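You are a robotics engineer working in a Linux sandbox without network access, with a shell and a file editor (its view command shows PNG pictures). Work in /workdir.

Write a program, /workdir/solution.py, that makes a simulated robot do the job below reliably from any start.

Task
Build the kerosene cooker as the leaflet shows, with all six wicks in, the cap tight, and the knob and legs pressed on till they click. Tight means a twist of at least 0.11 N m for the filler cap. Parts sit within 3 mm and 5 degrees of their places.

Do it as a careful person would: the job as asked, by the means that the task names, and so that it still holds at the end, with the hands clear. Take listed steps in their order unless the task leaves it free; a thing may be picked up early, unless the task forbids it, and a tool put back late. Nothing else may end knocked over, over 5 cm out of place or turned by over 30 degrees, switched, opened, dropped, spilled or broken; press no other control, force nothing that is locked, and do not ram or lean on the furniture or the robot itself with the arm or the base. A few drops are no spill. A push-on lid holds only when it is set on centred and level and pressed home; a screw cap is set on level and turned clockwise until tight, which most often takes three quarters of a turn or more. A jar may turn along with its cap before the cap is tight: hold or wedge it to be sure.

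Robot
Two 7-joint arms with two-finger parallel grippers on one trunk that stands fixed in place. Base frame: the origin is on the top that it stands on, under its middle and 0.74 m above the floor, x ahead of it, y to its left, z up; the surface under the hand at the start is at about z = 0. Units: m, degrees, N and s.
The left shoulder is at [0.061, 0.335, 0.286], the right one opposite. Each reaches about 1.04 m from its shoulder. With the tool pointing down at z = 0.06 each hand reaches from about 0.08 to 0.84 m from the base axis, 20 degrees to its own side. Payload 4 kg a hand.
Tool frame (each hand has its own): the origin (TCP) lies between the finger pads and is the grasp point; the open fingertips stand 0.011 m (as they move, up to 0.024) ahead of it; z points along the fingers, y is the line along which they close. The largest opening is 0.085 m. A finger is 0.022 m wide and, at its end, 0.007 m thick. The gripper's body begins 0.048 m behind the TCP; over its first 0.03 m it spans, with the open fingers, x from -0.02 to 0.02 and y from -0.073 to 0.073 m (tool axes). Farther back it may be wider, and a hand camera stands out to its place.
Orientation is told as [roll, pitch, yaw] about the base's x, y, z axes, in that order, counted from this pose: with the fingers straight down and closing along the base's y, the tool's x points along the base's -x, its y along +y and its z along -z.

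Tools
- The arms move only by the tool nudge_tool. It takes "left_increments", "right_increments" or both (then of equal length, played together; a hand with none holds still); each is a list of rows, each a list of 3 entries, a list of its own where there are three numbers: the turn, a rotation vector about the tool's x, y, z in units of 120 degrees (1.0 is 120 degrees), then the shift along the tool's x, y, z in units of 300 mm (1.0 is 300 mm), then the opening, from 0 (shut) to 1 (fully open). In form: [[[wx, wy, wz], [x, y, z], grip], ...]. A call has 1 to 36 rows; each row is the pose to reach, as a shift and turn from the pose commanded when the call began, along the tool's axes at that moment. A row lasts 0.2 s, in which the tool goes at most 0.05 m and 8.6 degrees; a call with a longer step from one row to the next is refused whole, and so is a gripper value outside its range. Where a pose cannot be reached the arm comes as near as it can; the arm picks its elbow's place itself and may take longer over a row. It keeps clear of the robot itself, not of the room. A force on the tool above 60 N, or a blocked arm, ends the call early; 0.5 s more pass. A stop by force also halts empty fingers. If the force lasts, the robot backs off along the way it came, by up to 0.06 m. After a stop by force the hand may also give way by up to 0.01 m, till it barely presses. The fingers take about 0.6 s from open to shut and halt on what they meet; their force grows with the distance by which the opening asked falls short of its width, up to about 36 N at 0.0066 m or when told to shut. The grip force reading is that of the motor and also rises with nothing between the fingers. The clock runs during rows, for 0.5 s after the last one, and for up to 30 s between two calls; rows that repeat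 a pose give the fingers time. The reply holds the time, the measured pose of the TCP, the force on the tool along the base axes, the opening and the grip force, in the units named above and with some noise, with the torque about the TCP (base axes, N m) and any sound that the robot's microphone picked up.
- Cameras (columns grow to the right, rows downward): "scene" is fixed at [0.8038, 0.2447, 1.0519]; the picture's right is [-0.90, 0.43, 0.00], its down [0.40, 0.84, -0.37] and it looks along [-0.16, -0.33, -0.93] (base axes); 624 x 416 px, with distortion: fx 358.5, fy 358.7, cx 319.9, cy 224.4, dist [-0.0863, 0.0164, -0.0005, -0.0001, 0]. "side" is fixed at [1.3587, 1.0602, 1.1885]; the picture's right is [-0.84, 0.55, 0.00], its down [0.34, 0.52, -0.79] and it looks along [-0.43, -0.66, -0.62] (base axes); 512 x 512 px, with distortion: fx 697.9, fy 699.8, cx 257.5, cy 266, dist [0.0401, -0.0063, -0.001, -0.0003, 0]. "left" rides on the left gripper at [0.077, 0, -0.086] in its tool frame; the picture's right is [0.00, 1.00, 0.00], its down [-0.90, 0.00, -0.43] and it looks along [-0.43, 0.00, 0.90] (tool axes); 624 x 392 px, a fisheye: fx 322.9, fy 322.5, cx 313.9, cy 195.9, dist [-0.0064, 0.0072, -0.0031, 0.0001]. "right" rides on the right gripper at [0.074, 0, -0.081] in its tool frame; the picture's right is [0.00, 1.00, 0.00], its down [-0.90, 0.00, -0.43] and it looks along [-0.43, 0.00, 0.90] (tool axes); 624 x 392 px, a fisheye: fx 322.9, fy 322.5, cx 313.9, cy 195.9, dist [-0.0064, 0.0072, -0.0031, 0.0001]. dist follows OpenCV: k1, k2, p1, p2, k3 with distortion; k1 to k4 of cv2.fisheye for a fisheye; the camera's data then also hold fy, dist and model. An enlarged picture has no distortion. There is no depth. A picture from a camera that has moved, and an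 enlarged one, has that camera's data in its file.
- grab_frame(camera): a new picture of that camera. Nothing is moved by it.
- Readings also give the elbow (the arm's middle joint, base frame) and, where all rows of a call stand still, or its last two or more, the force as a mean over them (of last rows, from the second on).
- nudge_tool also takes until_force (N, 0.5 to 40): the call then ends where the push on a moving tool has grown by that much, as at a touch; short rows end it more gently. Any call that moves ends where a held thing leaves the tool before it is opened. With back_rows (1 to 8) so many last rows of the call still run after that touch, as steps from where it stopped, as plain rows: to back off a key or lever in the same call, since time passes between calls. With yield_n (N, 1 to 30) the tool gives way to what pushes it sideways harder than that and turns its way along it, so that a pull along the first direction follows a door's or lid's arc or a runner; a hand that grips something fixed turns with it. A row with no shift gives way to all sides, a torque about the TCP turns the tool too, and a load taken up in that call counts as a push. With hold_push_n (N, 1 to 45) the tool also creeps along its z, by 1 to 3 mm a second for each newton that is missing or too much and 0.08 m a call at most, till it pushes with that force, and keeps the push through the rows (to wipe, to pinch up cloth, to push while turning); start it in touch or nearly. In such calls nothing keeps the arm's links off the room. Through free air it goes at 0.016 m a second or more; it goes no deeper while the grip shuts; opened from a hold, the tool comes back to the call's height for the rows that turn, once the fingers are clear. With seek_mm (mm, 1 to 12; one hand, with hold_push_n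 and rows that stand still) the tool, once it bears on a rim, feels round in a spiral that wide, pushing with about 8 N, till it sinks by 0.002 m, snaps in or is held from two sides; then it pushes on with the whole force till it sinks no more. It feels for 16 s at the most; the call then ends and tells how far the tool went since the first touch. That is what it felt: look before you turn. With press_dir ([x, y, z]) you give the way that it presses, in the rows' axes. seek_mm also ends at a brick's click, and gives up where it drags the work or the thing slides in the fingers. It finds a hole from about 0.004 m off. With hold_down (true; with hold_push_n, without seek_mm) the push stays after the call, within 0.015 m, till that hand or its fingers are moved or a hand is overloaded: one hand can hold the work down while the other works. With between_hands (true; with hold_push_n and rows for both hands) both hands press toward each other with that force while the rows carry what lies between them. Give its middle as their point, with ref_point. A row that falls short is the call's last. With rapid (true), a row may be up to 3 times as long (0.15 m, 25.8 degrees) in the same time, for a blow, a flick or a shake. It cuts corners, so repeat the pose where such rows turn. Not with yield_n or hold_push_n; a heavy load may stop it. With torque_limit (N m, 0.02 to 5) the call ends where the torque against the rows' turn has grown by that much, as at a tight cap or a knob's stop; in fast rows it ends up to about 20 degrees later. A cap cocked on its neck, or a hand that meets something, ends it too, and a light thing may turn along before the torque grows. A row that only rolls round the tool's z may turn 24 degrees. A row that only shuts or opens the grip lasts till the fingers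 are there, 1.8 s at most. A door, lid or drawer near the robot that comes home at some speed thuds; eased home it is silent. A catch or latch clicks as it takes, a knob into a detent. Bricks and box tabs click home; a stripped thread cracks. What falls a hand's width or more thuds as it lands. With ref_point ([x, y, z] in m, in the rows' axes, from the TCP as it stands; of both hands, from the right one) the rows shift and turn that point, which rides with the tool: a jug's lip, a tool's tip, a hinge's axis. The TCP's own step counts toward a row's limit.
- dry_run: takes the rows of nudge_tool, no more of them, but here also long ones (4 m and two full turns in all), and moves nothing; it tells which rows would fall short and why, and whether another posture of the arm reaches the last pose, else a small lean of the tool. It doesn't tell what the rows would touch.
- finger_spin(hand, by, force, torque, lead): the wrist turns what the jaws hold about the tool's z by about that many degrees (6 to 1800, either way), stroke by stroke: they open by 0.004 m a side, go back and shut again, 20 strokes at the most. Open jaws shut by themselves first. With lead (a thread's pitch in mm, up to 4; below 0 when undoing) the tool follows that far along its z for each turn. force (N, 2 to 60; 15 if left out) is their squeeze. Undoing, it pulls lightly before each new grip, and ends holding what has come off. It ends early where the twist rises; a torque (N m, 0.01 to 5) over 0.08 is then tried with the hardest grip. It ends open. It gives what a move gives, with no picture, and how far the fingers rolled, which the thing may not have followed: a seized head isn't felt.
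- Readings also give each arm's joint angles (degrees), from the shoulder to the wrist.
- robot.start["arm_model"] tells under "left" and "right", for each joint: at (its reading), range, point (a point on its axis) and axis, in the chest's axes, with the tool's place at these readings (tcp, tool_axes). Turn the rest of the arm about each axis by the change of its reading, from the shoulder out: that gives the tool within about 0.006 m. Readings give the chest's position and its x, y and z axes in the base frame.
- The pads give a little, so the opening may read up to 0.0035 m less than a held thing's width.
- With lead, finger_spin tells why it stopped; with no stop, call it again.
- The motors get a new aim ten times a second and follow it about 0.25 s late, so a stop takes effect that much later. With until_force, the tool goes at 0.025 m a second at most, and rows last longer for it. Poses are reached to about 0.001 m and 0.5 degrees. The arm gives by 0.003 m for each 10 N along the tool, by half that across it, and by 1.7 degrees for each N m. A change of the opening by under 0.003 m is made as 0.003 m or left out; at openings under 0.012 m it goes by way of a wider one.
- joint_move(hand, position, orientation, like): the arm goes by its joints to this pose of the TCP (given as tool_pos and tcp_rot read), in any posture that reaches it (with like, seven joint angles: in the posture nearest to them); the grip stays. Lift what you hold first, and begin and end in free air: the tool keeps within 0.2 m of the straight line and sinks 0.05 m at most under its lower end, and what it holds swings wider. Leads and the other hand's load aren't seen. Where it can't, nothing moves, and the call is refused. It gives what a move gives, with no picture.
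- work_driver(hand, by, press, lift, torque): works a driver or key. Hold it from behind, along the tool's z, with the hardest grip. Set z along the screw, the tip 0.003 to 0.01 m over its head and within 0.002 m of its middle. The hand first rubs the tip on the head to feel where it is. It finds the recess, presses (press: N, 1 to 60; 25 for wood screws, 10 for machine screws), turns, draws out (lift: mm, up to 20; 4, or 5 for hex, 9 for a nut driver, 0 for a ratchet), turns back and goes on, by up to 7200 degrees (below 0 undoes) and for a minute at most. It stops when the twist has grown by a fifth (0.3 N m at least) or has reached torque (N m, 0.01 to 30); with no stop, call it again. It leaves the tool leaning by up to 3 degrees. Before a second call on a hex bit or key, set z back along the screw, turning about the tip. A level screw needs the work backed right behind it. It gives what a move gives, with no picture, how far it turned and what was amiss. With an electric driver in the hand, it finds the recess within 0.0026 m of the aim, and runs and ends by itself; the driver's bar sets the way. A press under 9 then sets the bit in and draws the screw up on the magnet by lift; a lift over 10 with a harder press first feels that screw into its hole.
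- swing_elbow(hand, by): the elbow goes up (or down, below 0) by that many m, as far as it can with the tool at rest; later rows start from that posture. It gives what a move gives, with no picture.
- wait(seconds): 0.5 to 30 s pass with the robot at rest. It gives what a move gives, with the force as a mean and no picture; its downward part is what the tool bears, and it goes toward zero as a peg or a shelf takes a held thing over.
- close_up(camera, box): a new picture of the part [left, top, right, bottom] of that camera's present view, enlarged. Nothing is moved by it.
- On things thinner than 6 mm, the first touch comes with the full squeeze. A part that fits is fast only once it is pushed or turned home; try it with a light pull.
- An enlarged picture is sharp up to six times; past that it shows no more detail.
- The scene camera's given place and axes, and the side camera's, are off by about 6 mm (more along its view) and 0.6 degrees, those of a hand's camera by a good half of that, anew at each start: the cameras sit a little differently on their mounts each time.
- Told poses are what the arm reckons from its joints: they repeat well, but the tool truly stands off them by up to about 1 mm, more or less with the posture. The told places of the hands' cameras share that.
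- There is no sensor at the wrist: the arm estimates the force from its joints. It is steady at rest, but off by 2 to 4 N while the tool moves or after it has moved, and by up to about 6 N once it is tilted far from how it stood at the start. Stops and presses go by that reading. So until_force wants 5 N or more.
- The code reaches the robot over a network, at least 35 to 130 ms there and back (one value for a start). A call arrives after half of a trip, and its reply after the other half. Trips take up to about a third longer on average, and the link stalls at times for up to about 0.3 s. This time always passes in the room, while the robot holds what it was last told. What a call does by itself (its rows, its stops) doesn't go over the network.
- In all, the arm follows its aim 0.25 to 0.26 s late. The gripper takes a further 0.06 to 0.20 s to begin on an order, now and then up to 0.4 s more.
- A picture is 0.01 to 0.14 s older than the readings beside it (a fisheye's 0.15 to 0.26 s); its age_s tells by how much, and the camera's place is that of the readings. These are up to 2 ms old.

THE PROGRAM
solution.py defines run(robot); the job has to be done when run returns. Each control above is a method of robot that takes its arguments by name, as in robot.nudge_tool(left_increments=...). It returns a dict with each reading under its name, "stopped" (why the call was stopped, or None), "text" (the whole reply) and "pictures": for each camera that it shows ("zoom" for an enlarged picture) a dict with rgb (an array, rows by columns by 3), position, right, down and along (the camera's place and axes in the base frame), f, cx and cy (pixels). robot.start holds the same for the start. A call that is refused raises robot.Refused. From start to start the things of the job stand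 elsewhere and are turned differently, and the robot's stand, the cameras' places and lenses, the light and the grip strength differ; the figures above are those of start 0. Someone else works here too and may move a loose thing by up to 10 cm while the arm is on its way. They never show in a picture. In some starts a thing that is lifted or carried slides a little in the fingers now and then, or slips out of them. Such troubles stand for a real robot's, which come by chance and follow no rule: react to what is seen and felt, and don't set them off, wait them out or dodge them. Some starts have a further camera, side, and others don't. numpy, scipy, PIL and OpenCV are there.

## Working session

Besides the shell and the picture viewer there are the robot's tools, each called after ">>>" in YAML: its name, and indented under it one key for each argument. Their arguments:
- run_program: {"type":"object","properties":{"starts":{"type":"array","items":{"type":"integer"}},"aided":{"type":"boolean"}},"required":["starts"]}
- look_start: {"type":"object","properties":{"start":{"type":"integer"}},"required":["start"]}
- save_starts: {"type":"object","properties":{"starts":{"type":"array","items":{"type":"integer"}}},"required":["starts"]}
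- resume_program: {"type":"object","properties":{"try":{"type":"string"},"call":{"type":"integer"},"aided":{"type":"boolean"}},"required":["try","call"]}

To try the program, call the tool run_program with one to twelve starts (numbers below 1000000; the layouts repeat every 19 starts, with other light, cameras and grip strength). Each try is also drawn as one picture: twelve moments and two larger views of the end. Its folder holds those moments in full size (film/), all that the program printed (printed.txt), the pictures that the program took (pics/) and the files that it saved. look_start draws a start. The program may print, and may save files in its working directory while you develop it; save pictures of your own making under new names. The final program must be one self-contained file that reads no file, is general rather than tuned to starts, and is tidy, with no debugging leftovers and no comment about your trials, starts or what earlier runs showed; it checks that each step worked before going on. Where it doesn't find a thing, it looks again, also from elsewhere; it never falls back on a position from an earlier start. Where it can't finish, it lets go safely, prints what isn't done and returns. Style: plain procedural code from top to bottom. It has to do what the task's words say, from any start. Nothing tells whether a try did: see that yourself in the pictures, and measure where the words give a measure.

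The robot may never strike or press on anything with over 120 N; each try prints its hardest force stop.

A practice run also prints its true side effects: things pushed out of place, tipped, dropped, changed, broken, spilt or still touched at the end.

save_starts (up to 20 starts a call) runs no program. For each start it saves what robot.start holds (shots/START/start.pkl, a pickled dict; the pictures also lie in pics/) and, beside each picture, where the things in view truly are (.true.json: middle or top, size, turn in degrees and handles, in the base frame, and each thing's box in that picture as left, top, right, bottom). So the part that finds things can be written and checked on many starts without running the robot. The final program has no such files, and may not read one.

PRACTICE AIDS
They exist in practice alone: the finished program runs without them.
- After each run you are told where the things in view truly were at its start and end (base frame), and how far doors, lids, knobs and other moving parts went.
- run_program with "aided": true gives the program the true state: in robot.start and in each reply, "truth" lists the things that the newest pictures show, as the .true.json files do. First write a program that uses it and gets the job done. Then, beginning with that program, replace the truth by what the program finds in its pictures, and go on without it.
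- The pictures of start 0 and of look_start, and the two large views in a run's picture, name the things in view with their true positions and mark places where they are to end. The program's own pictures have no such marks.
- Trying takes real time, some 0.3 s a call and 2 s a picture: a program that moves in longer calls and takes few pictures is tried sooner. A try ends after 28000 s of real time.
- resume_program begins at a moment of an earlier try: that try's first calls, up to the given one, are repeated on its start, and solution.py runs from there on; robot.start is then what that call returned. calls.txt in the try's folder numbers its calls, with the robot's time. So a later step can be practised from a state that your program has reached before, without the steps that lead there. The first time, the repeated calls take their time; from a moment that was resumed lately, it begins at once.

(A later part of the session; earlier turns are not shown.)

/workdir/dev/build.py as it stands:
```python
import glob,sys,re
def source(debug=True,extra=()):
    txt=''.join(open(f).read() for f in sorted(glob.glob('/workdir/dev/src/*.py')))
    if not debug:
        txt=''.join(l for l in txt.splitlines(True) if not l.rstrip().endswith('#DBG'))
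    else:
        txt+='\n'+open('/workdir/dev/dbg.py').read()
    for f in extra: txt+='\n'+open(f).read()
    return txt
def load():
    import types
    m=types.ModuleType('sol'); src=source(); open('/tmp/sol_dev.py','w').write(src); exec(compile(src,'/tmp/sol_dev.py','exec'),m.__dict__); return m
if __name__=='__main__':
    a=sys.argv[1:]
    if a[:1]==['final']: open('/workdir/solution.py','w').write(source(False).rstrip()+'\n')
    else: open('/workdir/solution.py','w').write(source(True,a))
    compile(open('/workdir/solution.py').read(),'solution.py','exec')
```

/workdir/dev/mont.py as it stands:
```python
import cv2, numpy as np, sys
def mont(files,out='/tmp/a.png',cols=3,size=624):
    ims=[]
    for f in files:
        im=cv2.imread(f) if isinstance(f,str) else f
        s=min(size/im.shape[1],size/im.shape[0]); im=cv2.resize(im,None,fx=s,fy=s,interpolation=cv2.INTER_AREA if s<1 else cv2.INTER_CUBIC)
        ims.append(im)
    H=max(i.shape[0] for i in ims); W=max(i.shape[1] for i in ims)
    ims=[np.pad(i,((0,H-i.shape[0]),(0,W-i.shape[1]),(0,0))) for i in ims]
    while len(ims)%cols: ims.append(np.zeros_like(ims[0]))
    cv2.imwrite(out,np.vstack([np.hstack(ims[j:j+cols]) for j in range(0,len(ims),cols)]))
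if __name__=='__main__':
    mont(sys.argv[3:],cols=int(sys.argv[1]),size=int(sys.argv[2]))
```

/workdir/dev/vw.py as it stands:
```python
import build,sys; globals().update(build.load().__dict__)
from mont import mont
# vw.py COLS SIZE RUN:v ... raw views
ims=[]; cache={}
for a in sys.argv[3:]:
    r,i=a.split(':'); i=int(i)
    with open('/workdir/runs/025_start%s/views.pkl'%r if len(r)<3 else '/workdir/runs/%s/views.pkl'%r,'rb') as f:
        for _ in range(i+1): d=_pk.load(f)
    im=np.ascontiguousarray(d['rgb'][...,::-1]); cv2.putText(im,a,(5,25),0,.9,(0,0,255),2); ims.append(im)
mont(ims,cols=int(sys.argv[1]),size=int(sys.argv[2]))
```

```bash
cd /workdir; cat dev/src/20_shapes.py dev/src/30_vision.py
```

```text
# ---------------------------------------------------------------- the things' shapes, in mm

def shape(radius, height, circles=(), walls=(), solids=(), lines=(), colour=None, face=(), grain=0.15, raised=0):
    """circles: (r, z, x, y) edges; walls: (r, z0, z1, x, y) cylinders whose sides show;
    solids: (r_in, r_out, z0, z1, x, y) tubes that hide and obstruct; lines: straight edges;
    face: points that should show the named colour; grain: how far ribs make the edges stray;
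    raised: how much higher up than the thing itself its outline shows."""
    def table(rows, width):
        return np.array([list(row) + [0] * (width - len(row)) for row in rows], float).reshape(-1, width) * MM
    return SimpleNamespace(radius=radius * MM, height=height * MM, circles=table(circles, 4),
                           walls=table(walls, 5), solids=table(solids, 6), lines=table(lines, 6),
                           colour=colour, face=table(face, 3), grain=grain * MM, raised=raised * MM)


def around(radius, z, count):
    return [(*polar(radius, 360 * k / count), z) for k in range(count)]


def polygon(corners):
    return [(*a, *b) for a, b in zip(corners, corners[1:] + corners[:1])]


def tube_shape(outer, inner, height, colour=None, face=()):
    return shape(outer, height, [(outer, height), (inner + 0.5, height), (outer, 0), (inner + 0.5, 0)],
                 [(outer, 0, height)], [(inner, outer, 0, height)], colour=colour, face=face)


TUBES = [polar(34, 30 + 60 * k) for k in range(6)]
SOCKETS = [polar(85, 60 + 120 * k) for k in range(3)]
NECK = polar(85, 0)
SPINDLE = polar(85, 120)
FINS = (0, 120, 240)
TANK_LEVELS = ((103, 55), (56, 61.5), (42.7, 67.5), (20.7, 79.5))

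SHAPES = {
    "tank": shape(
        105, 87,
        [(100, 55), (105, 50), (54.6, 61), (41, 67), (18.5, 79), (9.1, 65, *NECK), (6.3, 65, *NECK),
         (2.8, 73.2, *SPINDLE)]
        + [(r, z, *at) for at in TUBES for r, z in ((6.8, 87), (4.6, 85.6))]
        + [(r, 71.1, *at) for at in SOCKETS for r in (10.5, 8)],
        [(4, 56, 71.5, *SPINDLE), (9.1, 56, 65, *NECK)],
        [(0, 105, 0, 50), (0, 100, 50, 55), (0, 56, 55, 60), (0, 42.7, 60, 66), (0, 20.7, 66, 77.5),
         (0, 9.1, 55, 65, *NECK), (0, 4, 55, 72, *SPINDLE)]
        + [(5.7, 6.8, 66, 87, *at) for at in TUBES] + [(6.5, 10.5, 55, 71, *at) for at in SOCKETS],
        colour="green", face=around(68, 55, 12)),
    "board": shape(205, 9, lines=polygon([(150, 140, 9), (-150, 140, 9), (-150, -140, 9), (150, -140, 9)]),
                   colour="bright", face=[(x, y, 9) for x in (-135, 0, 135) for y in (-125, 0, 125)]),
    "leaflet": shape(270, 253, lines=polygon([(0, 215, 0), (0, -215, 0), (-160, -215, 253), (-160, 215, 253)]),
                     colour="white", face=[(-160 * k, y, 253 * k) for k in (0.04, 0.35, 0.65, 0.9)
                                           for y in (-205, -100, 0, 100, 205)]),
    "cap": shape(13.1, 17, [(12, 17.1), (13, 16.1), (13.1, 0), (9.6, 0)], [(13.1, 0, 16)],
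                 [(9.6, 13.1, 0, 16), (0, 13.1, 14, 16)], colour="red", face=around(6, 12, 3) + around(6, 5, 3),
                 grain=0.28),
    "knob": shape(11.5, 18, [(10.5, 18.1), (11.5, 17), (11.6, 0), (5.1, 0)], [(11.5, 0, 17)],
                  [(0, 11.4, 0, 17)], colour="white", face=around(4, 11, 5), grain=0.28),
    "wick": shape(4, 40, [(2.93, 40), (3.92, 38.9), (3.92, 1.1), (2.93, 0)], [(3.92, 1, 39)], [(0, 3.9, 1, 39)],
                  colour="white", face=[(0, 0, z) for z in (20, 27, 33, 37, 39)]),
    "wick ends": shape(4, 40, [(2.93, 40), (3.92, 38.9), (3.92, 1.1)], solids=[(0, 3.9, 1, 39)]),
    "small sleeve": tube_shape(24.45, 21.5, 65),
    "wide sleeve": tube_shape(46.55, 43.6, 75),
    "spreader": shape(29, 26, [(6, 26.1), (7.45, 24.6), (28.5, 10.1), (28.9, 7.3), (20.5, 0)], [(7.45, 11, 24.5)],
                      [(0, 29, 7, 9.7), (0, 20.5, 0, 7), (0, 7.4, 10, 24.5)]),
    "shield": tube_shape(60.2, 57.4, 100, colour="dark", face=around(59, 80, 8)),
    "leg": shape(6, 121, [(1.9, 121), (5.75, 108), (5.9, 0.6)], [(6, 1, 108), (3.3, 109, 118.5)],
                 [(0, 6, 0.8, 108), (0, 3.3, 108, 119)]),
    "lying leg": shape(6, 121, [(1.5, 119.5), (4.4, 1.5)], [(4.4, 2, 107), (2.3, 109, 119)], [(0, 4.3, 2, 107)],
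                       colour="bright", face=[(0, 0, z) for z in range(3, 119, 9)], grain=0.8, raised=2),
    "ring": shape(
        96, 27, [(77.9, 4), (64, 4), (63.9, 0)] + [(r, 4, *at) for at in SOCKETS for r in (11, 4.4)],
        solids=[(64.1, 77.5, 0, 4.6)] + [(4.8, 10.8, 0, 4.6, *at) for at in SOCKETS]
        + [(0, 3, 4, 27, *polar(r, fin)) for fin in FINS for r in range(39, 76, 5)],
        lines=[(*apply(turn_z(fin), (37, y, 26.8)), *apply(turn_z(fin), (76, y, 26.8)))
               for fin in FINS for y in (-2.7, 2.7)],
        colour="dark", face=around(70, 4, 12)),
    "ring band": shape(78, 27, [(77.9, 4), (64, 4), (63.9, 0)], solids=[(64.1, 77.5, 0, 4.6)],
                       colour="dark", face=around(70, 4, 12)),
    "cap bore": shape(9.6, 17, [(9.6, 0)]),
    "knob bore": shape(5.1, 18, [(5.1, 0)], grain=0.28),
    "wick holder": shape(7.5, 16, [(7.5, 16), (5.2, 16), (7.5, 0)], [(7.5, 0, 16)], [(5.2, 7.5, 0, 16)]),
    "leg holder": shape(10, 25, [(10, 25), (7.4, 25), (10, 0)], [(10, 0, 25)], [(7.4, 10, 0, 25)]),
}
ROWS = {"wick": 40 * (np.arange(6) - 2.5), "leg": 70 * (np.arange(3) - 1.0)}
SHAPES["wick row"] = shape(
    45, 40, [(r, z, 0, y) for y in ROWS["wick"] for r, z in ((3.8, 40), (7.5, 16))],
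    [(r, z0, z1, 0, y) for y in ROWS["wick"] for r, z0, z1 in ((4, 16, 40), (7.5, 0, 16))],
    [(0, 7.5, 0, 16, 0, y) for y in ROWS["wick"]])
SHAPES["leg row"] = shape(
    45, 40, [(r, z, 0, y) for y in ROWS["leg"] for r, z in ((6, 108), (10, 25))],
    [(r, z0, z1, 0, y) for y in ROWS["leg"] for r, z0, z1 in ((6, 25, 108), (10, 0, 25))],
    [(0, 10, 0, 25, 0, y) for y in ROWS["leg"]])


def middle_of(kind, T):
    return apply(T, (0, 0, SHAPES[kind].height / 2))


def end_for_end(kind, T):
    return T @ pose(UP * SHAPES[kind].height) @ turn_y(180)


def size_of(kind):
    return np.hypot(SHAPES[kind].radius, SHAPES[kind].height / 2)


def finger_tip(width):
    """How far the fingertips stand ahead of the tool's origin at this opening."""
    return np.sqrt(0.05715 ** 2 - (width / 2 - 0.0049) ** 2) - 0.0328


def with_mirror_images(boxes):
    return np.array(boxes + [(x0, -y1, z0, x1, -y0, z1) for x0, y0, z0, x1, y1, z1 in boxes])


def hand_boxes(width):
    """The gripper as boxes (low corner, high corner) in the tool frame."""
    half, tip = width / 2 / MM, finger_tip(width) / MM
    finger = [(-11, half, tip - 38, 11, half + 7.5, tip),
              (-8, half + 7, tip - 40, 8, half + 13.5, tip - 6),
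              (-16, half - 1, tip - 56, 16, half + 32, tip - 38)]
    body = [(-23, -min(half + 49, 77), tip - 72, 23, min(half + 49, 77), tip - 54),
            (-23, -77, -100, 23, 77, tip - 72),
            (-56, -17, -123, -28, 17, -82),
            (30, -17, -125, 100, 17, -77),
            (-41, -41, -200, 41, 41, -97),
            (30, -51, -166, 80, 51, -137),
            (-49, -49, -355, 49, 49, -200)]
    return np.vstack([with_mirror_images(finger), body]).reshape(-1, 2, 3) * MM


def finger_screen(width):
    """The boxes, in the tool frame, that hide things from the hand's own camera."""
    half, tip = width / 2 / MM, finger_tip(width) / MM
    finger = [(-11.3, half, tip - 38, 11.3, half + 7.5, tip), (-8, half + 7, tip - 40, 8, half + 13.5, tip - 6),
              (-15, half + 1, tip - 50, 15, half + 17, tip - 38), (-8, half + 15, -70, 8, half + 32, tip - 44),
              (-20, min(half, 25), -70, 20, half + 17, tip - 50), (-8, half + 30, -70, 8, half + 49, tip - 54),
              (-20, 0, -100, 20, 70, -54)]
    return with_mirror_images(finger).reshape(-1, 2, 3) * MM


def outline(kind, T, eye, spacing, fewest=8):
    """Points and tangents, in the thing's own frame, of the edges that it shows to an eye."""
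    form = SHAPES[kind]
    eye = apply(inverse(T), eye)
    points, tangents = [], []
    for r, z, x, y in form.circles:
        count = int(np.clip(2 * np.pi * r / spacing, fewest, 72))
        a = (np.arange(count) + 0.5) * 2 * np.pi / count
        points.append(np.c_[x + r * np.cos(a), y + r * np.sin(a), np.full(count, z)])
        tangents.append(np.c_[-np.sin(a), np.cos(a), np.zeros(count)])
    lines = list(form.lines)
    for r, z0, z1, x, y in form.walls:
        away = np.hypot(eye[0] - x, eye[1] - y)
        if away > 1.5 * r:
            for side in (-1, 1):
                dx, dy = polar(r, heading(eye[:2] - (x, y)) + side * np.degrees(np.arccos(r / away)))
                lines.append(np.array([x + dx, y + dy, z0, x + dx, y + dy, z1]))
    for line in lines:
        run = line[3:] - line[:3]
        count = int(min(np.linalg.norm(np.cross(run, unit(eye - line[:3]))) / spacing, 36))
        points.append(line[:3] + run * ((np.arange(count) + 0.5) / max(count, 1))[:, None])
        tangents.append(np.tile(unit(run), (count, 1)))
    points, tangents = np.vstack(points), np.vstack(tangents)
    free = ~behind_solids(points, eye, form.solids, 0.35 * MM)
    return points[free] + form.raised * T[2, :3], tangents[free]


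def behind_solids(points, eye, solids, shrink):
    """Which points are hidden from the eye by upright tubes (all in one frame)."""
    inner, outer, z0, z1, x, y = solids.T[:, :, None]
    ray = eye - points
    rise = np.where(np.abs(ray[:, 2]) < 1e-9, 1e-9, ray[:, 2])
    a, b = (z0 + shrink - points[:, 2]) / rise, (z1 - shrink - points[:, 2]) / rise
    enter, leave = np.maximum(np.minimum(a, b), 0), np.minimum(np.maximum(a, b), 1)
    dx, dy = points[:, 0] - x, points[:, 1] - y
    nearest = -(dx * ray[:, 0] + dy * ray[:, 1]) / (ray[:, 0] ** 2 + ray[:, 1] ** 2 + 1e-12)
    radii = [np.hypot(dx + t * ray[:, 0], dy + t * ray[:, 1])
             for t in (np.clip(nearest, enter, leave), enter, leave)]
    hollow = (inner > 0) & (np.maximum(radii[1], radii[2]) < inner + shrink)
    return ((enter < leave) & (radii[0] < outer - shrink) & ~hollow).any(axis=0)


def behind_boxes(points, eye, boxes):
    ray = eye - points
    ray = np.where(np.abs(ray) < 1e-9, 1e-9, ray)
    a, b = (boxes[:, None, 0] - points) / ray, (boxes[:, None, 1] - points) / ray
    enter, leave = np.minimum(a, b).max(axis=2), np.maximum(a, b).min(axis=2)
    return (np.maximum(enter, 0) < np.minimum(leave, 1)).any(axis=0)


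# ---------------------------------------------------------------- reading pictures

def camera_pose(picture):
    u, _, v = np.linalg.svd(np.c_[picture["right"], picture["down"], picture["along"]])
    return pose(picture["position"], u @ v)


def make_view(camera, picture, tool=None, width=None):
    rgb = picture["rgb"].astype(np.float32)
    told = camera_pose(picture) if tool is None else tool @ S.mount[camera]
    return SimpleNamespace(camera=camera, told=told, f=picture["f"], rgb=rgb, maps={},
                           centre=np.array([picture["cx"], picture["cy"]]), tool=tool, width=width)


def eye_pose(view):
    return view.told @ S.mount_error[view.camera]


def project(view, points):
    local = apply(inverse(eye_pose(view)), points)
    return local[..., :2] / np.maximum(local[..., 2:], 1e-3) * view.f + view.centre


def pixel_size(view, point):
    return max(apply(inverse(eye_pose(view)), point)[2], 0.02) / view.f


def sample(image, pixels):
    pixels = np.asarray(pixels, np.float32)
    return cv2.remap(image, pixels[..., 0], pixels[..., 1], cv2.INTER_LINEAR, borderMode=cv2.BORDER_CONSTANT)


def gradients(view, blur):
    """Colour gradients along columns and rows, as a share of the brightness nearby."""
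    blur = 2 ** (round(2 * np.log2(max(blur, 1))) / 2)
    if blur not in view.maps:
        smooth = cv2.GaussianBlur(view.rgb, (0, 0), blur)
        size = int(12 * blur) | 1
        level = cv2.blur(cv2.blur(smooth, (size, size)), (size, size)) + 20
        view.maps[blur] = [cv2.Sobel(smooth, -1, dx, 1 - dx) * (blur / 8) / level for dx in (1, 0)]
    return view.maps[blur]


def edge_field(view, blur):
    """Per pixel: how surely an edge runs there, times (cos, sin) of twice its normal's angle."""
    key = ("edges", round(2 * np.log2(max(blur, 1))))
    if key not in view.maps:
        gx, gy = gradients(view, blur / 1.4)
        xx, yy, xy = (gx * gx).sum(axis=2), (gy * gy).sum(axis=2), (gx * gy).sum(axis=2)
        field = np.dstack([xx - yy, 2 * xy]) / (xx + yy + 0.07 ** 2)[..., None]
        view.maps[key] = cv2.GaussianBlur(field, (0, 0), max(blur / 2, 0.5))
    return view.maps[key]


def colour_field(view, colour):
    """Per pixel: how well it shows a colour, from 0 to 1, judged against all but the green tank."""
    if colour not in view.maps:
        log = np.log(cv2.GaussianBlur(view.rgb, (0, 0), 1) + 10)
        some = log[::4, ::4].reshape(-1, 3)
        greenness = some[:, 1] - some[:, 0]
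        r, g, b = np.moveaxis(log - np.median(some[greenness <= max(0.2, np.quantile(greenness, 0.1))], axis=0), 2, 0)
        amount = {"red": (r - 2 * g + b - 0.15) / 0.3, "green": (g - r - 0.15) / 0.25,
                  "white": np.minimum((b - 0.1) / 0.3, (b - r + 0.02) / 0.12), "bright": (r - 0.02) / 0.15,
                  "dark": (-r - 0.25) / 0.35}[colour]
        view.maps[colour] = np.clip(amount, 0, 1)
    return view.maps[colour]


def as_seen(kind, T, views):
    """The shape and the pictures to go by. A polished leg that lies mirrors the wood in its flanks;
    only its top shows, as a thinner rod that is bluer than its surroundings."""
    if kind != "leg" or abs(T[2, 2]) > 0.28:
        return kind, views
    for view in views:
        if "blueness" not in view.maps:
            blueness = 150 * (view.rgb[..., [2] * 3] + 10) / (view.rgb[..., :1] + 10)
            view.maps["blueness"] = SimpleNamespace(**{**vars(view), "rgb": blueness, "maps": {}})
    return "lying leg", [view.maps["blueness"] for view in views]


def in_sight(view, points, others=()):
    """Which points lie in the picture and are hidden neither by the fingers nor by other things."""
    eye = eye_pose(view)[:3, 3]
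    pixels = project(view, points)
    free = ((pixels > 3) & (pixels < np.array(view.rgb.shape[1::-1]) - 4)).all(axis=1)
    if view.tool is not None:
        to_tool = inverse(view.tool)
        free &= ~behind_boxes(apply(to_tool, points), apply(to_tool, eye), finger_screen(view.width))
    for kind, T in others:
        to_thing = inverse(T)
        free &= ~behind_solids(apply(to_thing, points), apply(to_thing, eye), SHAPES[kind].solids, 0.1 * MM)
    return free


def edge_normals(view, T, points, tangents):
    pixels = project(view, apply(T, points))
    along = unit(project(view, apply(T, points + 0.2 * MM * tangents)) - pixels)
    return pixels, np.c_[-along[:, 1], along[:, 0]]


def scan(kind, views, stance, spots, step):
    """Scores, about 0 to 1, for a thing in a pose that is shifted by each of the spots in turn."""
    kind, views = as_seen(kind, stance, views)
    form, scores = SHAPES[kind], np.zeros(len(spots))
    tiles = (spots - spots.min(axis=0)) // max(0.1, 40 * step) @ (1, 100, 10000)
    for tile in np.unique(tiles):
        chosen = tiles == tile
        centre = spots[chosen].mean(axis=0)
        T, offsets = shifted(stance, centre), spots[chosen] - centre
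        for view in views:
            eye = eye_pose(view)
            points, tangents = outline(kind, T, eye[:3, 3], max(form.radius, form.height / 2) / 5)
            if len(points) < 4:
                continue
            nx, ny = edge_normals(view, T, points, tangents)[1].T
            wanted = np.c_[nx * nx - ny * ny, 2 * nx * ny].astype(np.float32).ravel()
            field = edge_field(view, step / 2 / pixel_size(view, centre))
            score = look_up(view, field, apply(T, points), offsets).reshape(len(offsets), -1) @ wanted / len(points)
            if form.colour:
                shade = look_up(view, colour_field(view, form.colour), apply(T, form.face), offsets).mean(axis=1)
                score = score * (0.5 + 0.5 * shade) + 0.15 * shade
            scores[chosen] += score / len(views)
    return scores


def look_up(view, image, points, offsets):
    """An image's values at each point (columns) shifted by each offset (rows)."""
    eye = eye_pose(view)
    x, y, z = (apply(inverse(eye), points).T.astype(np.float32)[:, None]
               + (offsets @ eye[:3, :3]).T.astype(np.float32)[:, :, None])
    scale, (cx, cy) = np.float32(view.f) / np.maximum(z, 1e-3), view.centre.astype(np.float32)
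    return cv2.remap(image, x * scale + cx, y * scale + cy, cv2.INTER_LINEAR)


def best_matches(kind, views, stances, spots, step, count=1, apart=0.0):
    """The best-scoring (score, pose) pairs; with apart, no two of them nearer than that. The spots
    are the same for all the stances, or a list with an array for each."""
    found, best = [], []
    for stance, places in zip(stances, spots if isinstance(spots, list) else [spots] * len(stances)):
        scores = scan(kind, views, stance, places, step)
        for _ in range(count):
            k = scores.argmax()
            found.append((scores[k], stance, places[k]))
            scores[np.linalg.norm(places - places[k], axis=1) < max(apart, 3 * step)] = -1
    for score, stance, place in sorted(found, key=lambda match: -match[0]):
        if len(best) < count and all(np.linalg.norm(place - other) >= apart for _, _, other in best):
            best.append((score, stance, place))
    return [(score, shifted(stance, place)) for score, stance, place in best]


def match_edges(kind, T, view, scale, others):
    """Pairs each visible outline point with the nearest clear edge across it."""
    form = SHAPES[kind]
    points, tangents = outline(kind, T, eye_pose(view)[:3, 3], max(form.radius, form.height / 2) / 16, 20)
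    free = in_sight(view, apply(T, points), others)
    points, tangents = points[free], tangents[free]
    if len(points) < 6:
        return None
    pixels, normals = edge_normals(view, T, points, tangents)
    blur = max(scale / pixel_size(view, middle_of(kind, T)), 1)
    reach = np.linspace(-5, 5, 21) * blur
    line = pixels[:, None] + normals[:, None] * reach[:, None]
    gx, gy = (sample(g, line) for g in gradients(view, blur))
    nx, ny = normals.T[:, :, None, None]
    across, along = np.linalg.norm(gx * nx + gy * ny, axis=2), np.linalg.norm(gx * ny - gy * nx, axis=2)
    before, here, after = across[:, :-2], across[:, 1:-1], across[:, 2:]
    sure = (here >= before) * (here > after) * (here > 1.8 * along[:, 1:-1]) * here ** 2 / (here ** 2 + 0.035 ** 2)
    row, best = np.arange(len(points)), (sure * np.exp(-(reach[1:-1] / blur) ** 2 / 18)).argmax(axis=1)
    before, here, after = before[row, best], here[row, best], after[row, best]
    offset = reach[best + 1] + blur / 4 * np.clip((after - before) / (2 * here - before - after + 1e-9), -1, 1)
    return SimpleNamespace(view=view, points=points, normals=normals, edges=pixels + normals * offset[:, None],
                           offset=offset, sure=sure[row, best], blur=blur)


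def fit(kind, start, views, spread, frame=None, others=(), coarse=0.8 * MM):
    """Moves a thing's outline onto the pictures' edges. spread tells how far the start pose may be
    off, in mm along and degrees about the axes of frame. Of several views each may be a little out
    of place itself. Returns the pose and the share of its outline that lies on an edge."""
    kind, views = as_seen(kind, start, views)
    frame = pose(middle_of(kind, start), start[:3, :3]) if frame is None else frame
    in_frame = inverse(frame) @ start
    spread = np.array(spread) * np.repeat([MM, np.radians(1)], 3)
    plays = [eye_pose(view)[:3, :2] * MM * (len(views) > 1) for view in views]

    def moved(x):
        T = frame @ pose(x[:3] * spread[:3]) @ turn_by(x[3:6] * spread[3:]) @ in_frame
        return T, [shifted(T, play @ shift) for play, shift in zip(plays, x[6:].reshape(-1, 2))]

    def match_all(x, scale):
        return [match_edges(kind, T, view, scale, others) for T, view in zip(moved(x)[1], views)]

    def misses(x, matches):
        return np.concatenate([((project(m.view, apply(T, m.points)) - m.edges) * m.normals).sum(axis=1)
                               for T, m in zip(moved(x)[1], matches) if m])

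    finest = max(min(pixel_size(view, middle_of(kind, start)) for view in views), SHAPES[kind].grain - 0.3 * MM)
    scales = [coarse / 2 ** k for k in range(6) if coarse / 2 ** k > 1.3 * finest] + [finest]
    x = np.zeros(6 + 2 * len(views))
    ones = np.eye(len(x))
    for scale in np.repeat(scales, 3):
        matches = match_all(x, scale)
        if not any(matches):
            return start, 0.0
        blur = np.concatenate([np.full(len(m.sure), m.blur) for m in matches if m])
        worth = np.concatenate([m.sure * min(1, 60 / len(m.sure)) / (0.7 * m.blur) ** 2 for m in matches if m])
        miss = misses(x, matches)
        slope = np.stack([(misses(x + 1e-3 * e, matches) - miss) / 1e-3 for e in ones], axis=1)
        change = np.zeros(len(x))
        for width in (4, 2.5, 1.6, 1.6):
            weight = worth / (1 + ((miss + slope @ change) / (width * blur)) ** 2) ** 2
            change = -np.linalg.solve(slope.T * weight @ slope + ones, slope.T * weight @ miss + x)
        x += change
    hits = [m.sure * np.exp(-(m.offset / (1.6 * m.blur)) ** 2) for m in match_all(x, SHAPES[kind].grain) if m]
    return moved(x)[0], float(sum(map(np.sum, hits)) / max(sum(map(len, hits)), 20))
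```

```bash
cd /workdir/dev; python3 vw.py 3 420 23:94 23:95 23:100 23:105 23:121 23:126; sed -n 183,240p ../runs/025_start23/notes.txt | grep -v "spreader" | cut -c1-200
```

```text
[316 t875 r1864 v91] gripped 14.8 28.8 [ 0.2 -0.2  0.3]
[330 t905 r1929 v96] tank 0.76 [452.3 -28.1 -0.1] tilt 0.0 hd -82 yaw 179.1 [-0.2  0.3  0. ]
[331 t905 r1934 v97] seat small sleeve 0.883 [-0.1  0.1  1. ] 0.394
[333 t907 r1939 v98] tank 0.759 [452.4 -28.4 0.0] tilt 0.0 hd -100 yaw 179.1 [ 0.1 -0.3  0.2]
[334 t907 r1941 v99] seat wide sleeve 0.967 [0.3 0.1 0.4] 0.747
[351 t956 r2032 v105] print: the fingers met something
[351 t956 r2032 v105] again: the fingers met something
[392 t1086 r2270 v121] print: the fingers met something
[392 t1086 r2270 v121] again: the fingers met something
[397 t1099 r2292 v122] gripped 0.0 23.5 [ 0.   0.2 -0.2]
```

View /tmp/a.png

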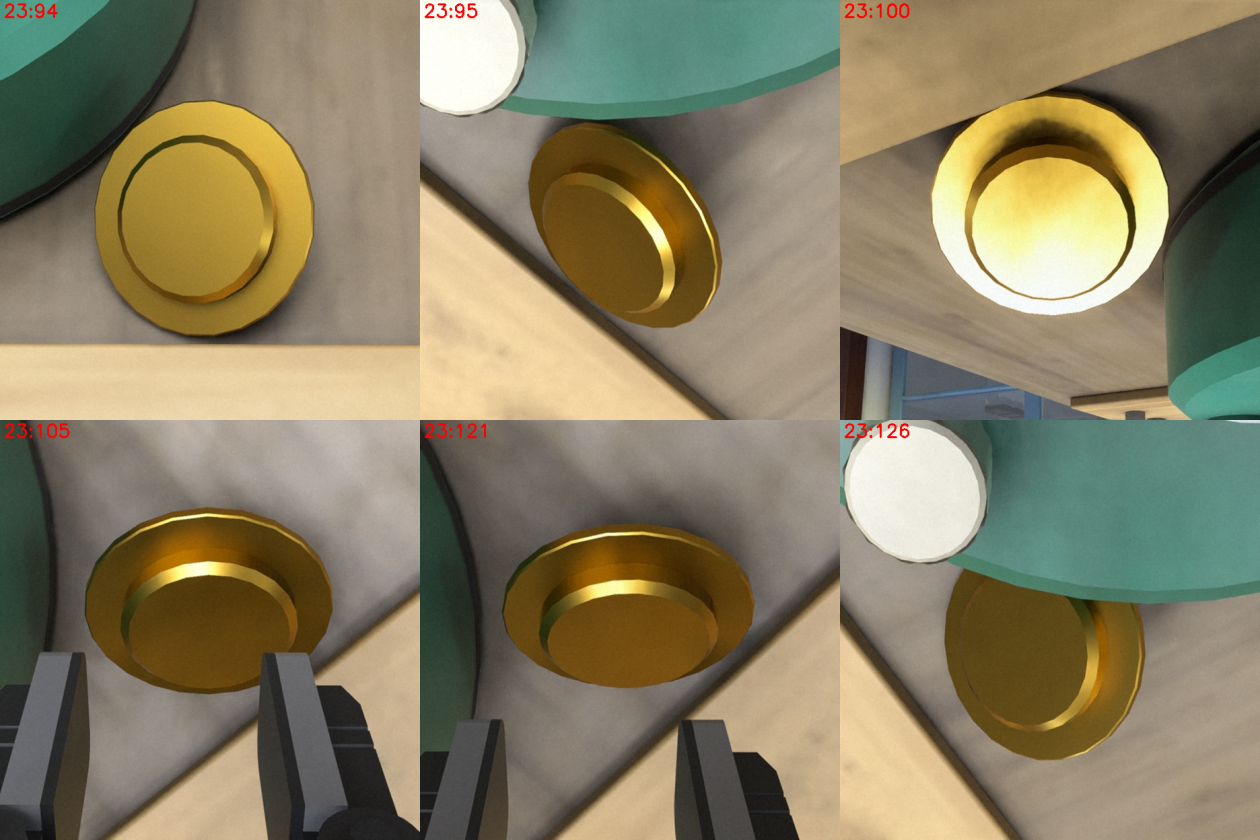

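```bash
cd /workdir; grep -B6 "FAILED.*no way to grip" runs/025_start2[0-35-9]/notes.txt | grep -v "again:" | cut -c5-200 | head -60
```

```text
/025_start20/notes.txt-[226 t690 r1549 v68] seat wick 3 0.22 [ 0.4 -0.4 -3.9] 1.646
/025_start20/notes.txt-[226 t690 r1549 v68] print: the wick 3 is not where it was
/025_start20/notes.txt-[230 t697 r1587 v70] find wick 3 0.5 [490.8 44.0 63.3] tilt 39.5 hd -59 yaw 126.0
/025_start20/notes.txt-[234 t727 r1634 v72] examine wick 3 0.498 0.721 [490.7 44.4 63.4] tilt 38.9 hd -59 yaw 122.6
/025_start20/notes.txt-[238 t739 r1656 v74] examine wick 3 0.491 0.706 [490.3 44.6 63.4] tilt 39.0 hd -59 yaw 122.8
/025_start20/notes.txt:[238 t739 r1669 v74] FAILED wick 3 there is no way to grip the wick 3

/025_start21/notes.txt-[110 t298 r652 v32] find cap 0.704 [623.7 -4.7 13.1] tilt 90.0 hd 71 yaw 71.3
/025_start21/notes.txt-[116 t321 r694 v34] examine cap 0.695 0.678 [623.5 -3.1 13.1] tilt 90.4 hd 72 yaw -108.1
/025_start21/notes.txt-[119 t330 r708 v35] bore cap 1 0.599 0.541
/025_start21/notes.txt-[123 t338 r728 v37] examine cap 0.705 0.685 [624.4 -3.0 13.1] tilt 90.4 hd 72 yaw -108.1
/025_start21/notes.txt-[125 t344 r737 v38] bore cap 1 0.597 0.537
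/025_start21/notes.txt:[125 t344 r745 v38] FAILED cap there is no way to grip the cap

/025_start21/notes.txt-[251 t777 r1799 v81] examine wick 5 0.139 0.125 [251.4 -145.3 4.0] tilt 90.0 hd -94 yaw -94.5
/025_start21/notes.txt-[257 t796 r1869 v83] find wick 5 0.473 [165.3 237.5 4.0] tilt 90.0 hd -4 yaw 175.8
/025_start21/notes.txt-[261 t832 r1920 v85] examine wick 5 0.397 0.305 [171.0 243.2 4.0] tilt 90.0 hd -94 yaw -94.3
/025_start21/notes.txt-[261 t832 r1920 v85] find wick 5 0.426 [166.6 201.8 4.0] tilt 90.0 hd 86 yaw -94.0
/025_start21/notes.txt-[265 t839 r1936 v87] examine wick 5 0.418 0.327 [170.7 243.2 4.0] tilt 89.9 hd -94 yaw -94.3
/025_start21/notes.txt-[269 t844 r1950 v89] examine wick 5 0.422 0.324 [170.6 242.9 4.0] tilt 89.9 hd -94 yaw -94.3
/025_start21/notes.txt:[269 t844 r1953 v89] FAILED wick 5 there is no way to grip the wick 5

/025_start21/notes.txt-[1004 t2851 r6219 v346] gripped 3.2 26.5 [ 0.2  0.1 -0.6]
/025_start21/notes.txt-[1007 t2858 r6235 v347] tank 0.055 [492.7 37.7 -0.0] tilt 0.0 hd 137 yaw 83.0 [3.8 2.6 0.1]
/025_start21/notes.txt-[1009 t2862 r6248 v348] find tank 0.0 [545.9 101.1 0.0] tilt 0.0 hd 0 yaw 107.8
/025_start21/notes.txt-[1112 t2982 r6572 v348] print: the right hand met something on its way
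/025_start21/notes.txt-[1123 t3011 r6634 v350] examine shield 0.975 0.893 [518.8 -356.4 9.2] tilt 0.1 hd -118 yaw -0.0
/025_start21/notes.txt:[1123 t3011 r6635 v350] FAILED shield there is no way to grip the shield
/025_start21/notes.txt-[1127 t3023 r6659 v352] examine leg 1 0.739 0.889 [440.8 -237.0 8.9] tilt 0.1 hd -80 yaw 0.0
/025_start21/notes.txt:[1127 t3023 r6666 v352] FAILED leg 1 there is no way to grip the leg 1

/025_start23/notes.txt-[486 t1389 r2864 v150] seat wide sleeve 0.982 [0.3 0.1 0.6] 0.68
/025_start23/notes.txt-[488 t1391 r2867 v151] tank 0.723 [452.4 -28.3 -0.1] tilt 0.0 hd -120 yaw 179.1 [ 0.   0.2 -0.1]
/025_start23/notes.txt-[489 t1391 r2869 v152] seat shield 0.944 [-0.1  0.2  0.1] 0.552
/025_start23/notes.txt-[493 t1398 r2886 v154] pin 472 453
/025_start23/notes.txt-[493 t1398 r2886 v154] pin 471 451
/025_start23/notes.txt-[493 t1398 r2887 v154] examine leg 1 0.399 0.692 [379.5 -154.6 6.5] tilt 90.2 hd 124 yaw -55.7
/025_start23/notes.txt:[493 t1398 r2892 v154] FAILED leg 1 there is no way to grip the leg 1
```

```bash
cd /workdir/dev; python3 vw.py 4 400 20:73 20:74 21:36 21:38 23:153 23:154 21:88 21:89; grep -n "DROP\|FAILED" ../runs/025_start21/notes.txt | head -20 | cut -c1-140; grep -h "DROP wick 3" -A8 ../runs/025_start20/notes.txt | cut -c1-170
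```

```text
36:[57 t166 r357 v18] DROP knob 9 17 [463.3 191.2 51.9] tilt 0.0 hd -114 yaw 97.2
66:[102 t277 r608 v30] DROP cap 15 20 [567.4 -29.7 104.7] tilt 4.0 hd -137 yaw -137.5
76:[125 t344 r745 v38] FAILED cap there is no way to grip the cap
108:[187 t468 r973 v55] DROP wick 5 13 16 [508.9 -35.3 111.6] tilt 0.0 hd 14 yaw 4.0
141:[269 t844 r1953 v89] FAILED wick 5 there is no way to grip the wick 5
145:[275 t860 r1979 v90] DROP wick 6 4 13 [609.3 94.4 71.2] tilt 0.0 hd 48 yaw 25.3
292:[608 t2243 r4859 v229] FAILED small sleeve the small sleeve is nowhere to be seen
479:[960 t2758 r6019 v333] FAILED wide sleeve the wide sleeve could not be fitted
483:[966 t2768 r6036 v334] DROP shield 9 22 [541.0 -261.5 143.8] tilt 0.2 hd -44 yaw 150.1
510:[1123 t3011 r6635 v350] FAILED shield there is no way to grip the shield
512:[1127 t3023 r6666 v352] FAILED leg 1 there is no way to grip the leg 1
583:[1249 t3267 r7141 v372] FAILED leg 2 the leg 2 could not be fitted
[184 t556 r1214 v51] DROP wick 3 14 17 [505.0 15.9 109.3] tilt 0.0 hd 61 yaw 50.6
[187 t564 r1227 v51] print: the wick 3 slipped out of the fingers
[187 t564 r1227 v51] dropped wick 3 [505.7 16.7 146.0] tilt 0.1 hd -171 yaw 50.8
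[187 t564 r1227 v51] print: the wick 3 is not where it was
[187 t564 r1227 v51] again: the wick 3 is not where it was
[191 t568 r1262 v53] find wick 3 0.414 [503.5 10.1 89.8] tilt 69.9 hd 78 yaw 76.5
[195 t598 r1311 v55] examine wick 3 0.306 0.555 [501.9 10.2 89.2] tilt 64.6 hd 76 yaw 76.6
[195 t598 r1311 v55] take wick 3 left lean -15 True cost 1.572
[197 t603 r1321 v56] second look wick 3 0.517 0.203 [515.6 15.8 79.5] tilt 0.0 hd -164 yaw 0.0
```

View /tmp/a.png

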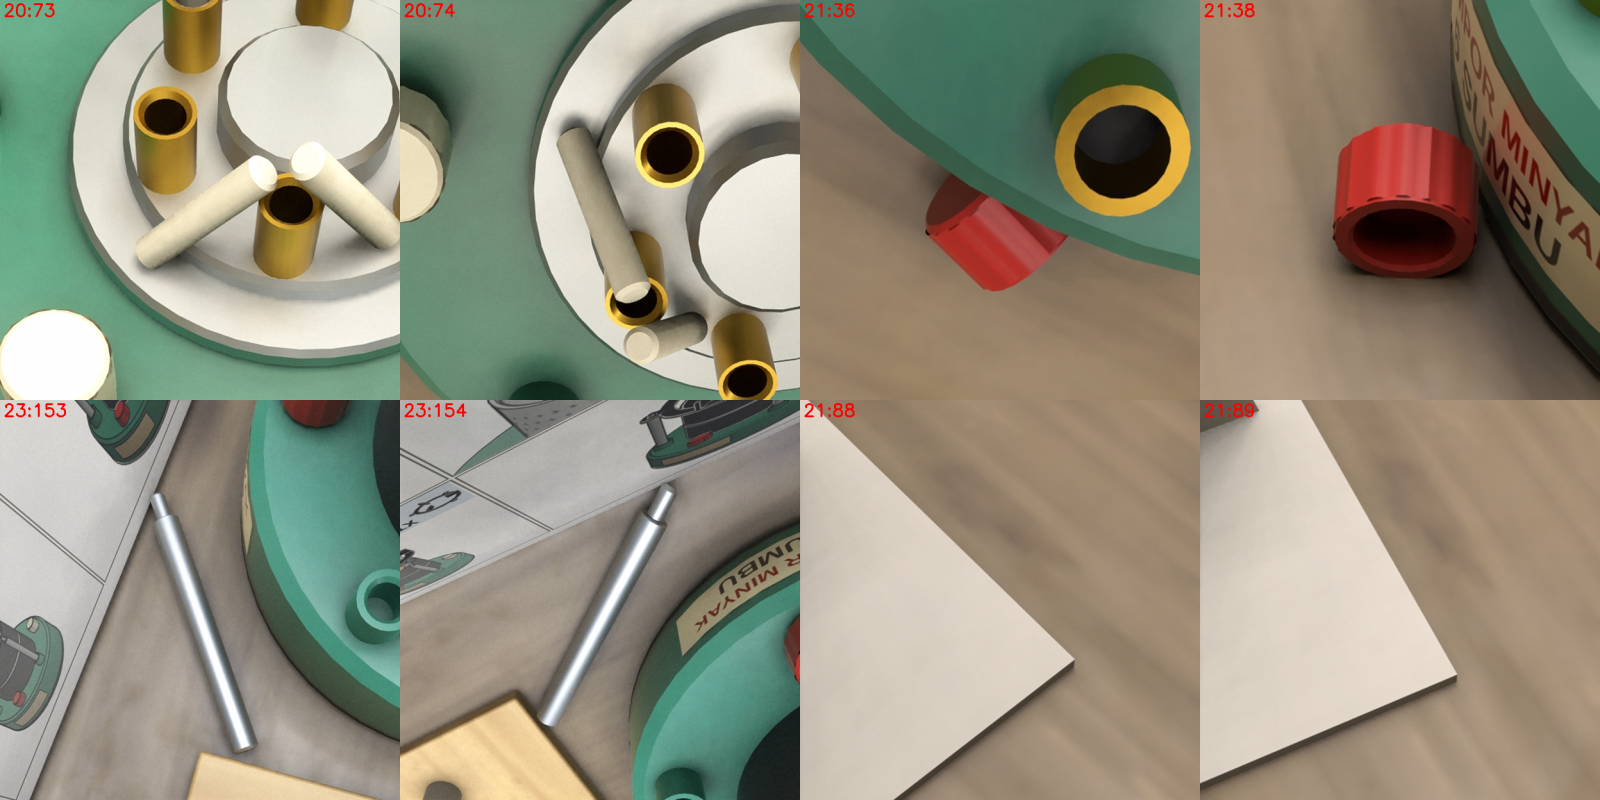

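```bash
cd /workdir; awk '/take wick 1/{f=1} /FAILED wick 3/{f=0} f' runs/025_start20/notes.txt | grep -v "again:" | cut -c1-175
```

```text
[132 t448 r981 v37] take wick 1 left lean 0 True cost 0.764
[135 t458 r995 v38] look wick 1 0.764 [458.1 263.4 9.0] tilt 0.0 hd -0 yaw 90.0 [ 0.3  0.6 -0. ]
[138 t464 r1000 v38] gripped 7.6 36.9 [ 0.1  0.1 -0.4]
[141 t468 r1009 v39] tank 0.865 [537.0 27.8 0.2] tilt 0.0 hd 34 yaw 50.2 [-2.   1.1 -0.4]
[142 t468 r1030 v40] load 0.651 [ 0.1 -0.1 -0.4] 0.6 loose 0.653 [ 0.5 -0.1 -1.2] 0.399
[144 t480 r1043 v40] lowered [ 0.4 -0.4  0.2] False [0.2, -2.6, 0.7] 
[147 t483 r1049 v41] seat wick 1 0.657 [ 0.3 -0.2  0.1] 0.146
[147 t483 r1050 v41] take wick 2 left lean 0 True cost 0.855
[149 t486 r1055 v42] look wick 2 0.712 [425.8 286.9 9.0] tilt 0.1 hd -64 yaw 30.0 [0.4 0.8 0. ]
[152 t492 r1061 v42] gripped 7.6 36.6 [0.9 0.2 0.3]
[153 t493 r1065 v42] DROP wick 2 5 14 [463.6 181.6 54.4] tilt 0.6 hd -114 yaw 39.3
[156 t499 r1073 v42] print: the wick 2 slipped out of the fingers
[156 t499 r1073 v42] dropped wick 2 [486.7 115.7 133.6] tilt 0.4 hd -150 yaw 44.7
[156 t499 r1073 v42] print: the wick 2 is not where it was
[160 t503 r1088 v44] find wick 2 0.67 [457.0 198.8 9.0] tilt 0.0 hd -103 yaw 0.0
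[164 t515 r1114 v46] examine wick 2 0.564 0.644 [456.4 199.0 9.2] tilt 0.1 hd -34 yaw -0.0
[164 t515 r1116 v46] take wick 2 left lean 0 True cost 0.743
[166 t521 r1126 v47] look wick 2 0.717 [456.7 198.8 9.2] tilt 0.1 hd -24 yaw 26.0 [ 0.3 -0.3 -0. ]
[169 t527 r1133 v47] gripped 7.6 36.9 [ 0.   0.1 -0.1]
[172 t531 r1144 v48] tank 0.849 [536.8 27.8 0.0] tilt 0.0 hd -21 yaw 50.6 [-0.2  0.1 -0.2]
[173 t531 r1170 v49] load 0.639 [-0.6 -0.1 -0.3] 0.481 loose 0.522 [ 5.4  0.7 -4.9] 3.986
[175 t543 r1189 v49] lowered [-0.2 -0.   0.2] False [-1.3, -3.8, 2.5] 
[178 t546 r1196 v50] seat wick 2 0.644 [-0.  -0.1 -0.3] 0.251
[178 t546 r1196 v50] take wick 3 left lean 0 True cost 1.162
[180 t550 r1203 v51] look wick 3 0.721 [393.0 310.1 9.0] tilt 0.1 hd -59 yaw 30.0 [ 0.1  0.6 -0. ]
[183 t555 r1210 v51] gripped 8.0 36.4 [0.5 0.2 0.6]
[184 t556 r1214 v51] DROP wick 3 14 17 [505.0 15.9 109.3] tilt 0.0 hd 61 yaw 50.6
[187 t564 r1227 v51] print: the wick 3 slipped out of the fingers
[187 t564 r1227 v51] dropped wick 3 [505.7 16.7 146.0] tilt 0.1 hd -171 yaw 50.8
[187 t564 r1227 v51] print: the wick 3 is not where it was
[191 t568 r1262 v53] find wick 3 0.414 [503.5 10.1 89.8] tilt 69.9 hd 78 yaw 76.5
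[195 t598 r1311 v55] examine wick 3 0.306 0.555 [501.9 10.2 89.2] tilt 64.6 hd 76 yaw 76.6
[195 t598 r1311 v55] take wick 3 left lean -15 True cost 1.572
[197 t603 r1321 v56] second look wick 3 0.517 0.203 [515.6 15.8 79.5] tilt 0.0 hd -164 yaw 0.0
[197 t603 r1321 v56] print: the wick 3 is not where it was
[201 t612 r1396 v58] find wick 3 0.415 [503.5 10.3 87.7] tilt 65.9 hd 77 yaw 75.7
[205 t646 r1445 v60] examine wick 3 0.324 0.63 [503.2 12.1 86.2] tilt 59.0 hd 78 yaw 76.9
[205 t646 r1447 v60] take wick 3 left lean 15 True cost 2.299
[208 t657 r1463 v61] look wick 3 0.806 [503.7 12.7 86.0] tilt 59.1 hd 77 yaw -102.2 [ 0.5  0.6 -0.2]
[211 t663 r1470 v61] gripped 7.6 37.4 [-0.3  0.3  0.4]
[214 t670 r1487 v62] tank 0.788 [537.8 27.9 -0.5] tilt 0.0 hd -175 yaw 50.2 [ 1.   0.  -0.5]
[215 t670 r1495 v63] load 0.377 [-0.2 -0.1  0.3] 0.294 loose 0.487 [10.4  1.2  3. ] 18.957
[217 t676 r1508 v64] tank 0.791 [536.8 27.4 0.1] tilt 0.0 hd 78 yaw 50.1 [-1.  -0.4  0.6]
[218 t676 r1516 v65] load 0.466 [ 0.2  0.1 -0.1] 0.215 loose 0.481 [-0.1  0.4  0.1] 0.618
[220 t684 r1532 v65] lowered [-0.7  2.9  7.5] True [-2.7, 0.5, -0.3] 
[223 t686 r1539 v66] seat wick 3 0.257 [0.8 0.5 0.8] 2.003
[225 t690 r1546 v67] tank 0.816 [536.8 27.7 -0.1] tilt 0.0 hd -31 yaw 50.1 [-0.   0.2 -0.2]
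[226 t690 r1549 v68] seat wick 3 0.22 [ 0.4 -0.4 -3.9] 1.646
[226 t690 r1549 v68] print: the wick 3 is not where it was
[230 t697 r1587 v70] find wick 3 0.5 [490.8 44.0 63.3] tilt 39.5 hd -59 yaw 126.0
[234 t727 r1634 v72] examine wick 3 0.498 0.721 [490.7 44.4 63.4] tilt 38.9 hd -59 yaw 122.6
[238 t739 r1656 v74] examine wick 3 0.491 0.706 [490.3 44.6 63.4] tilt 39.0 hd -59 yaw 122.8
```

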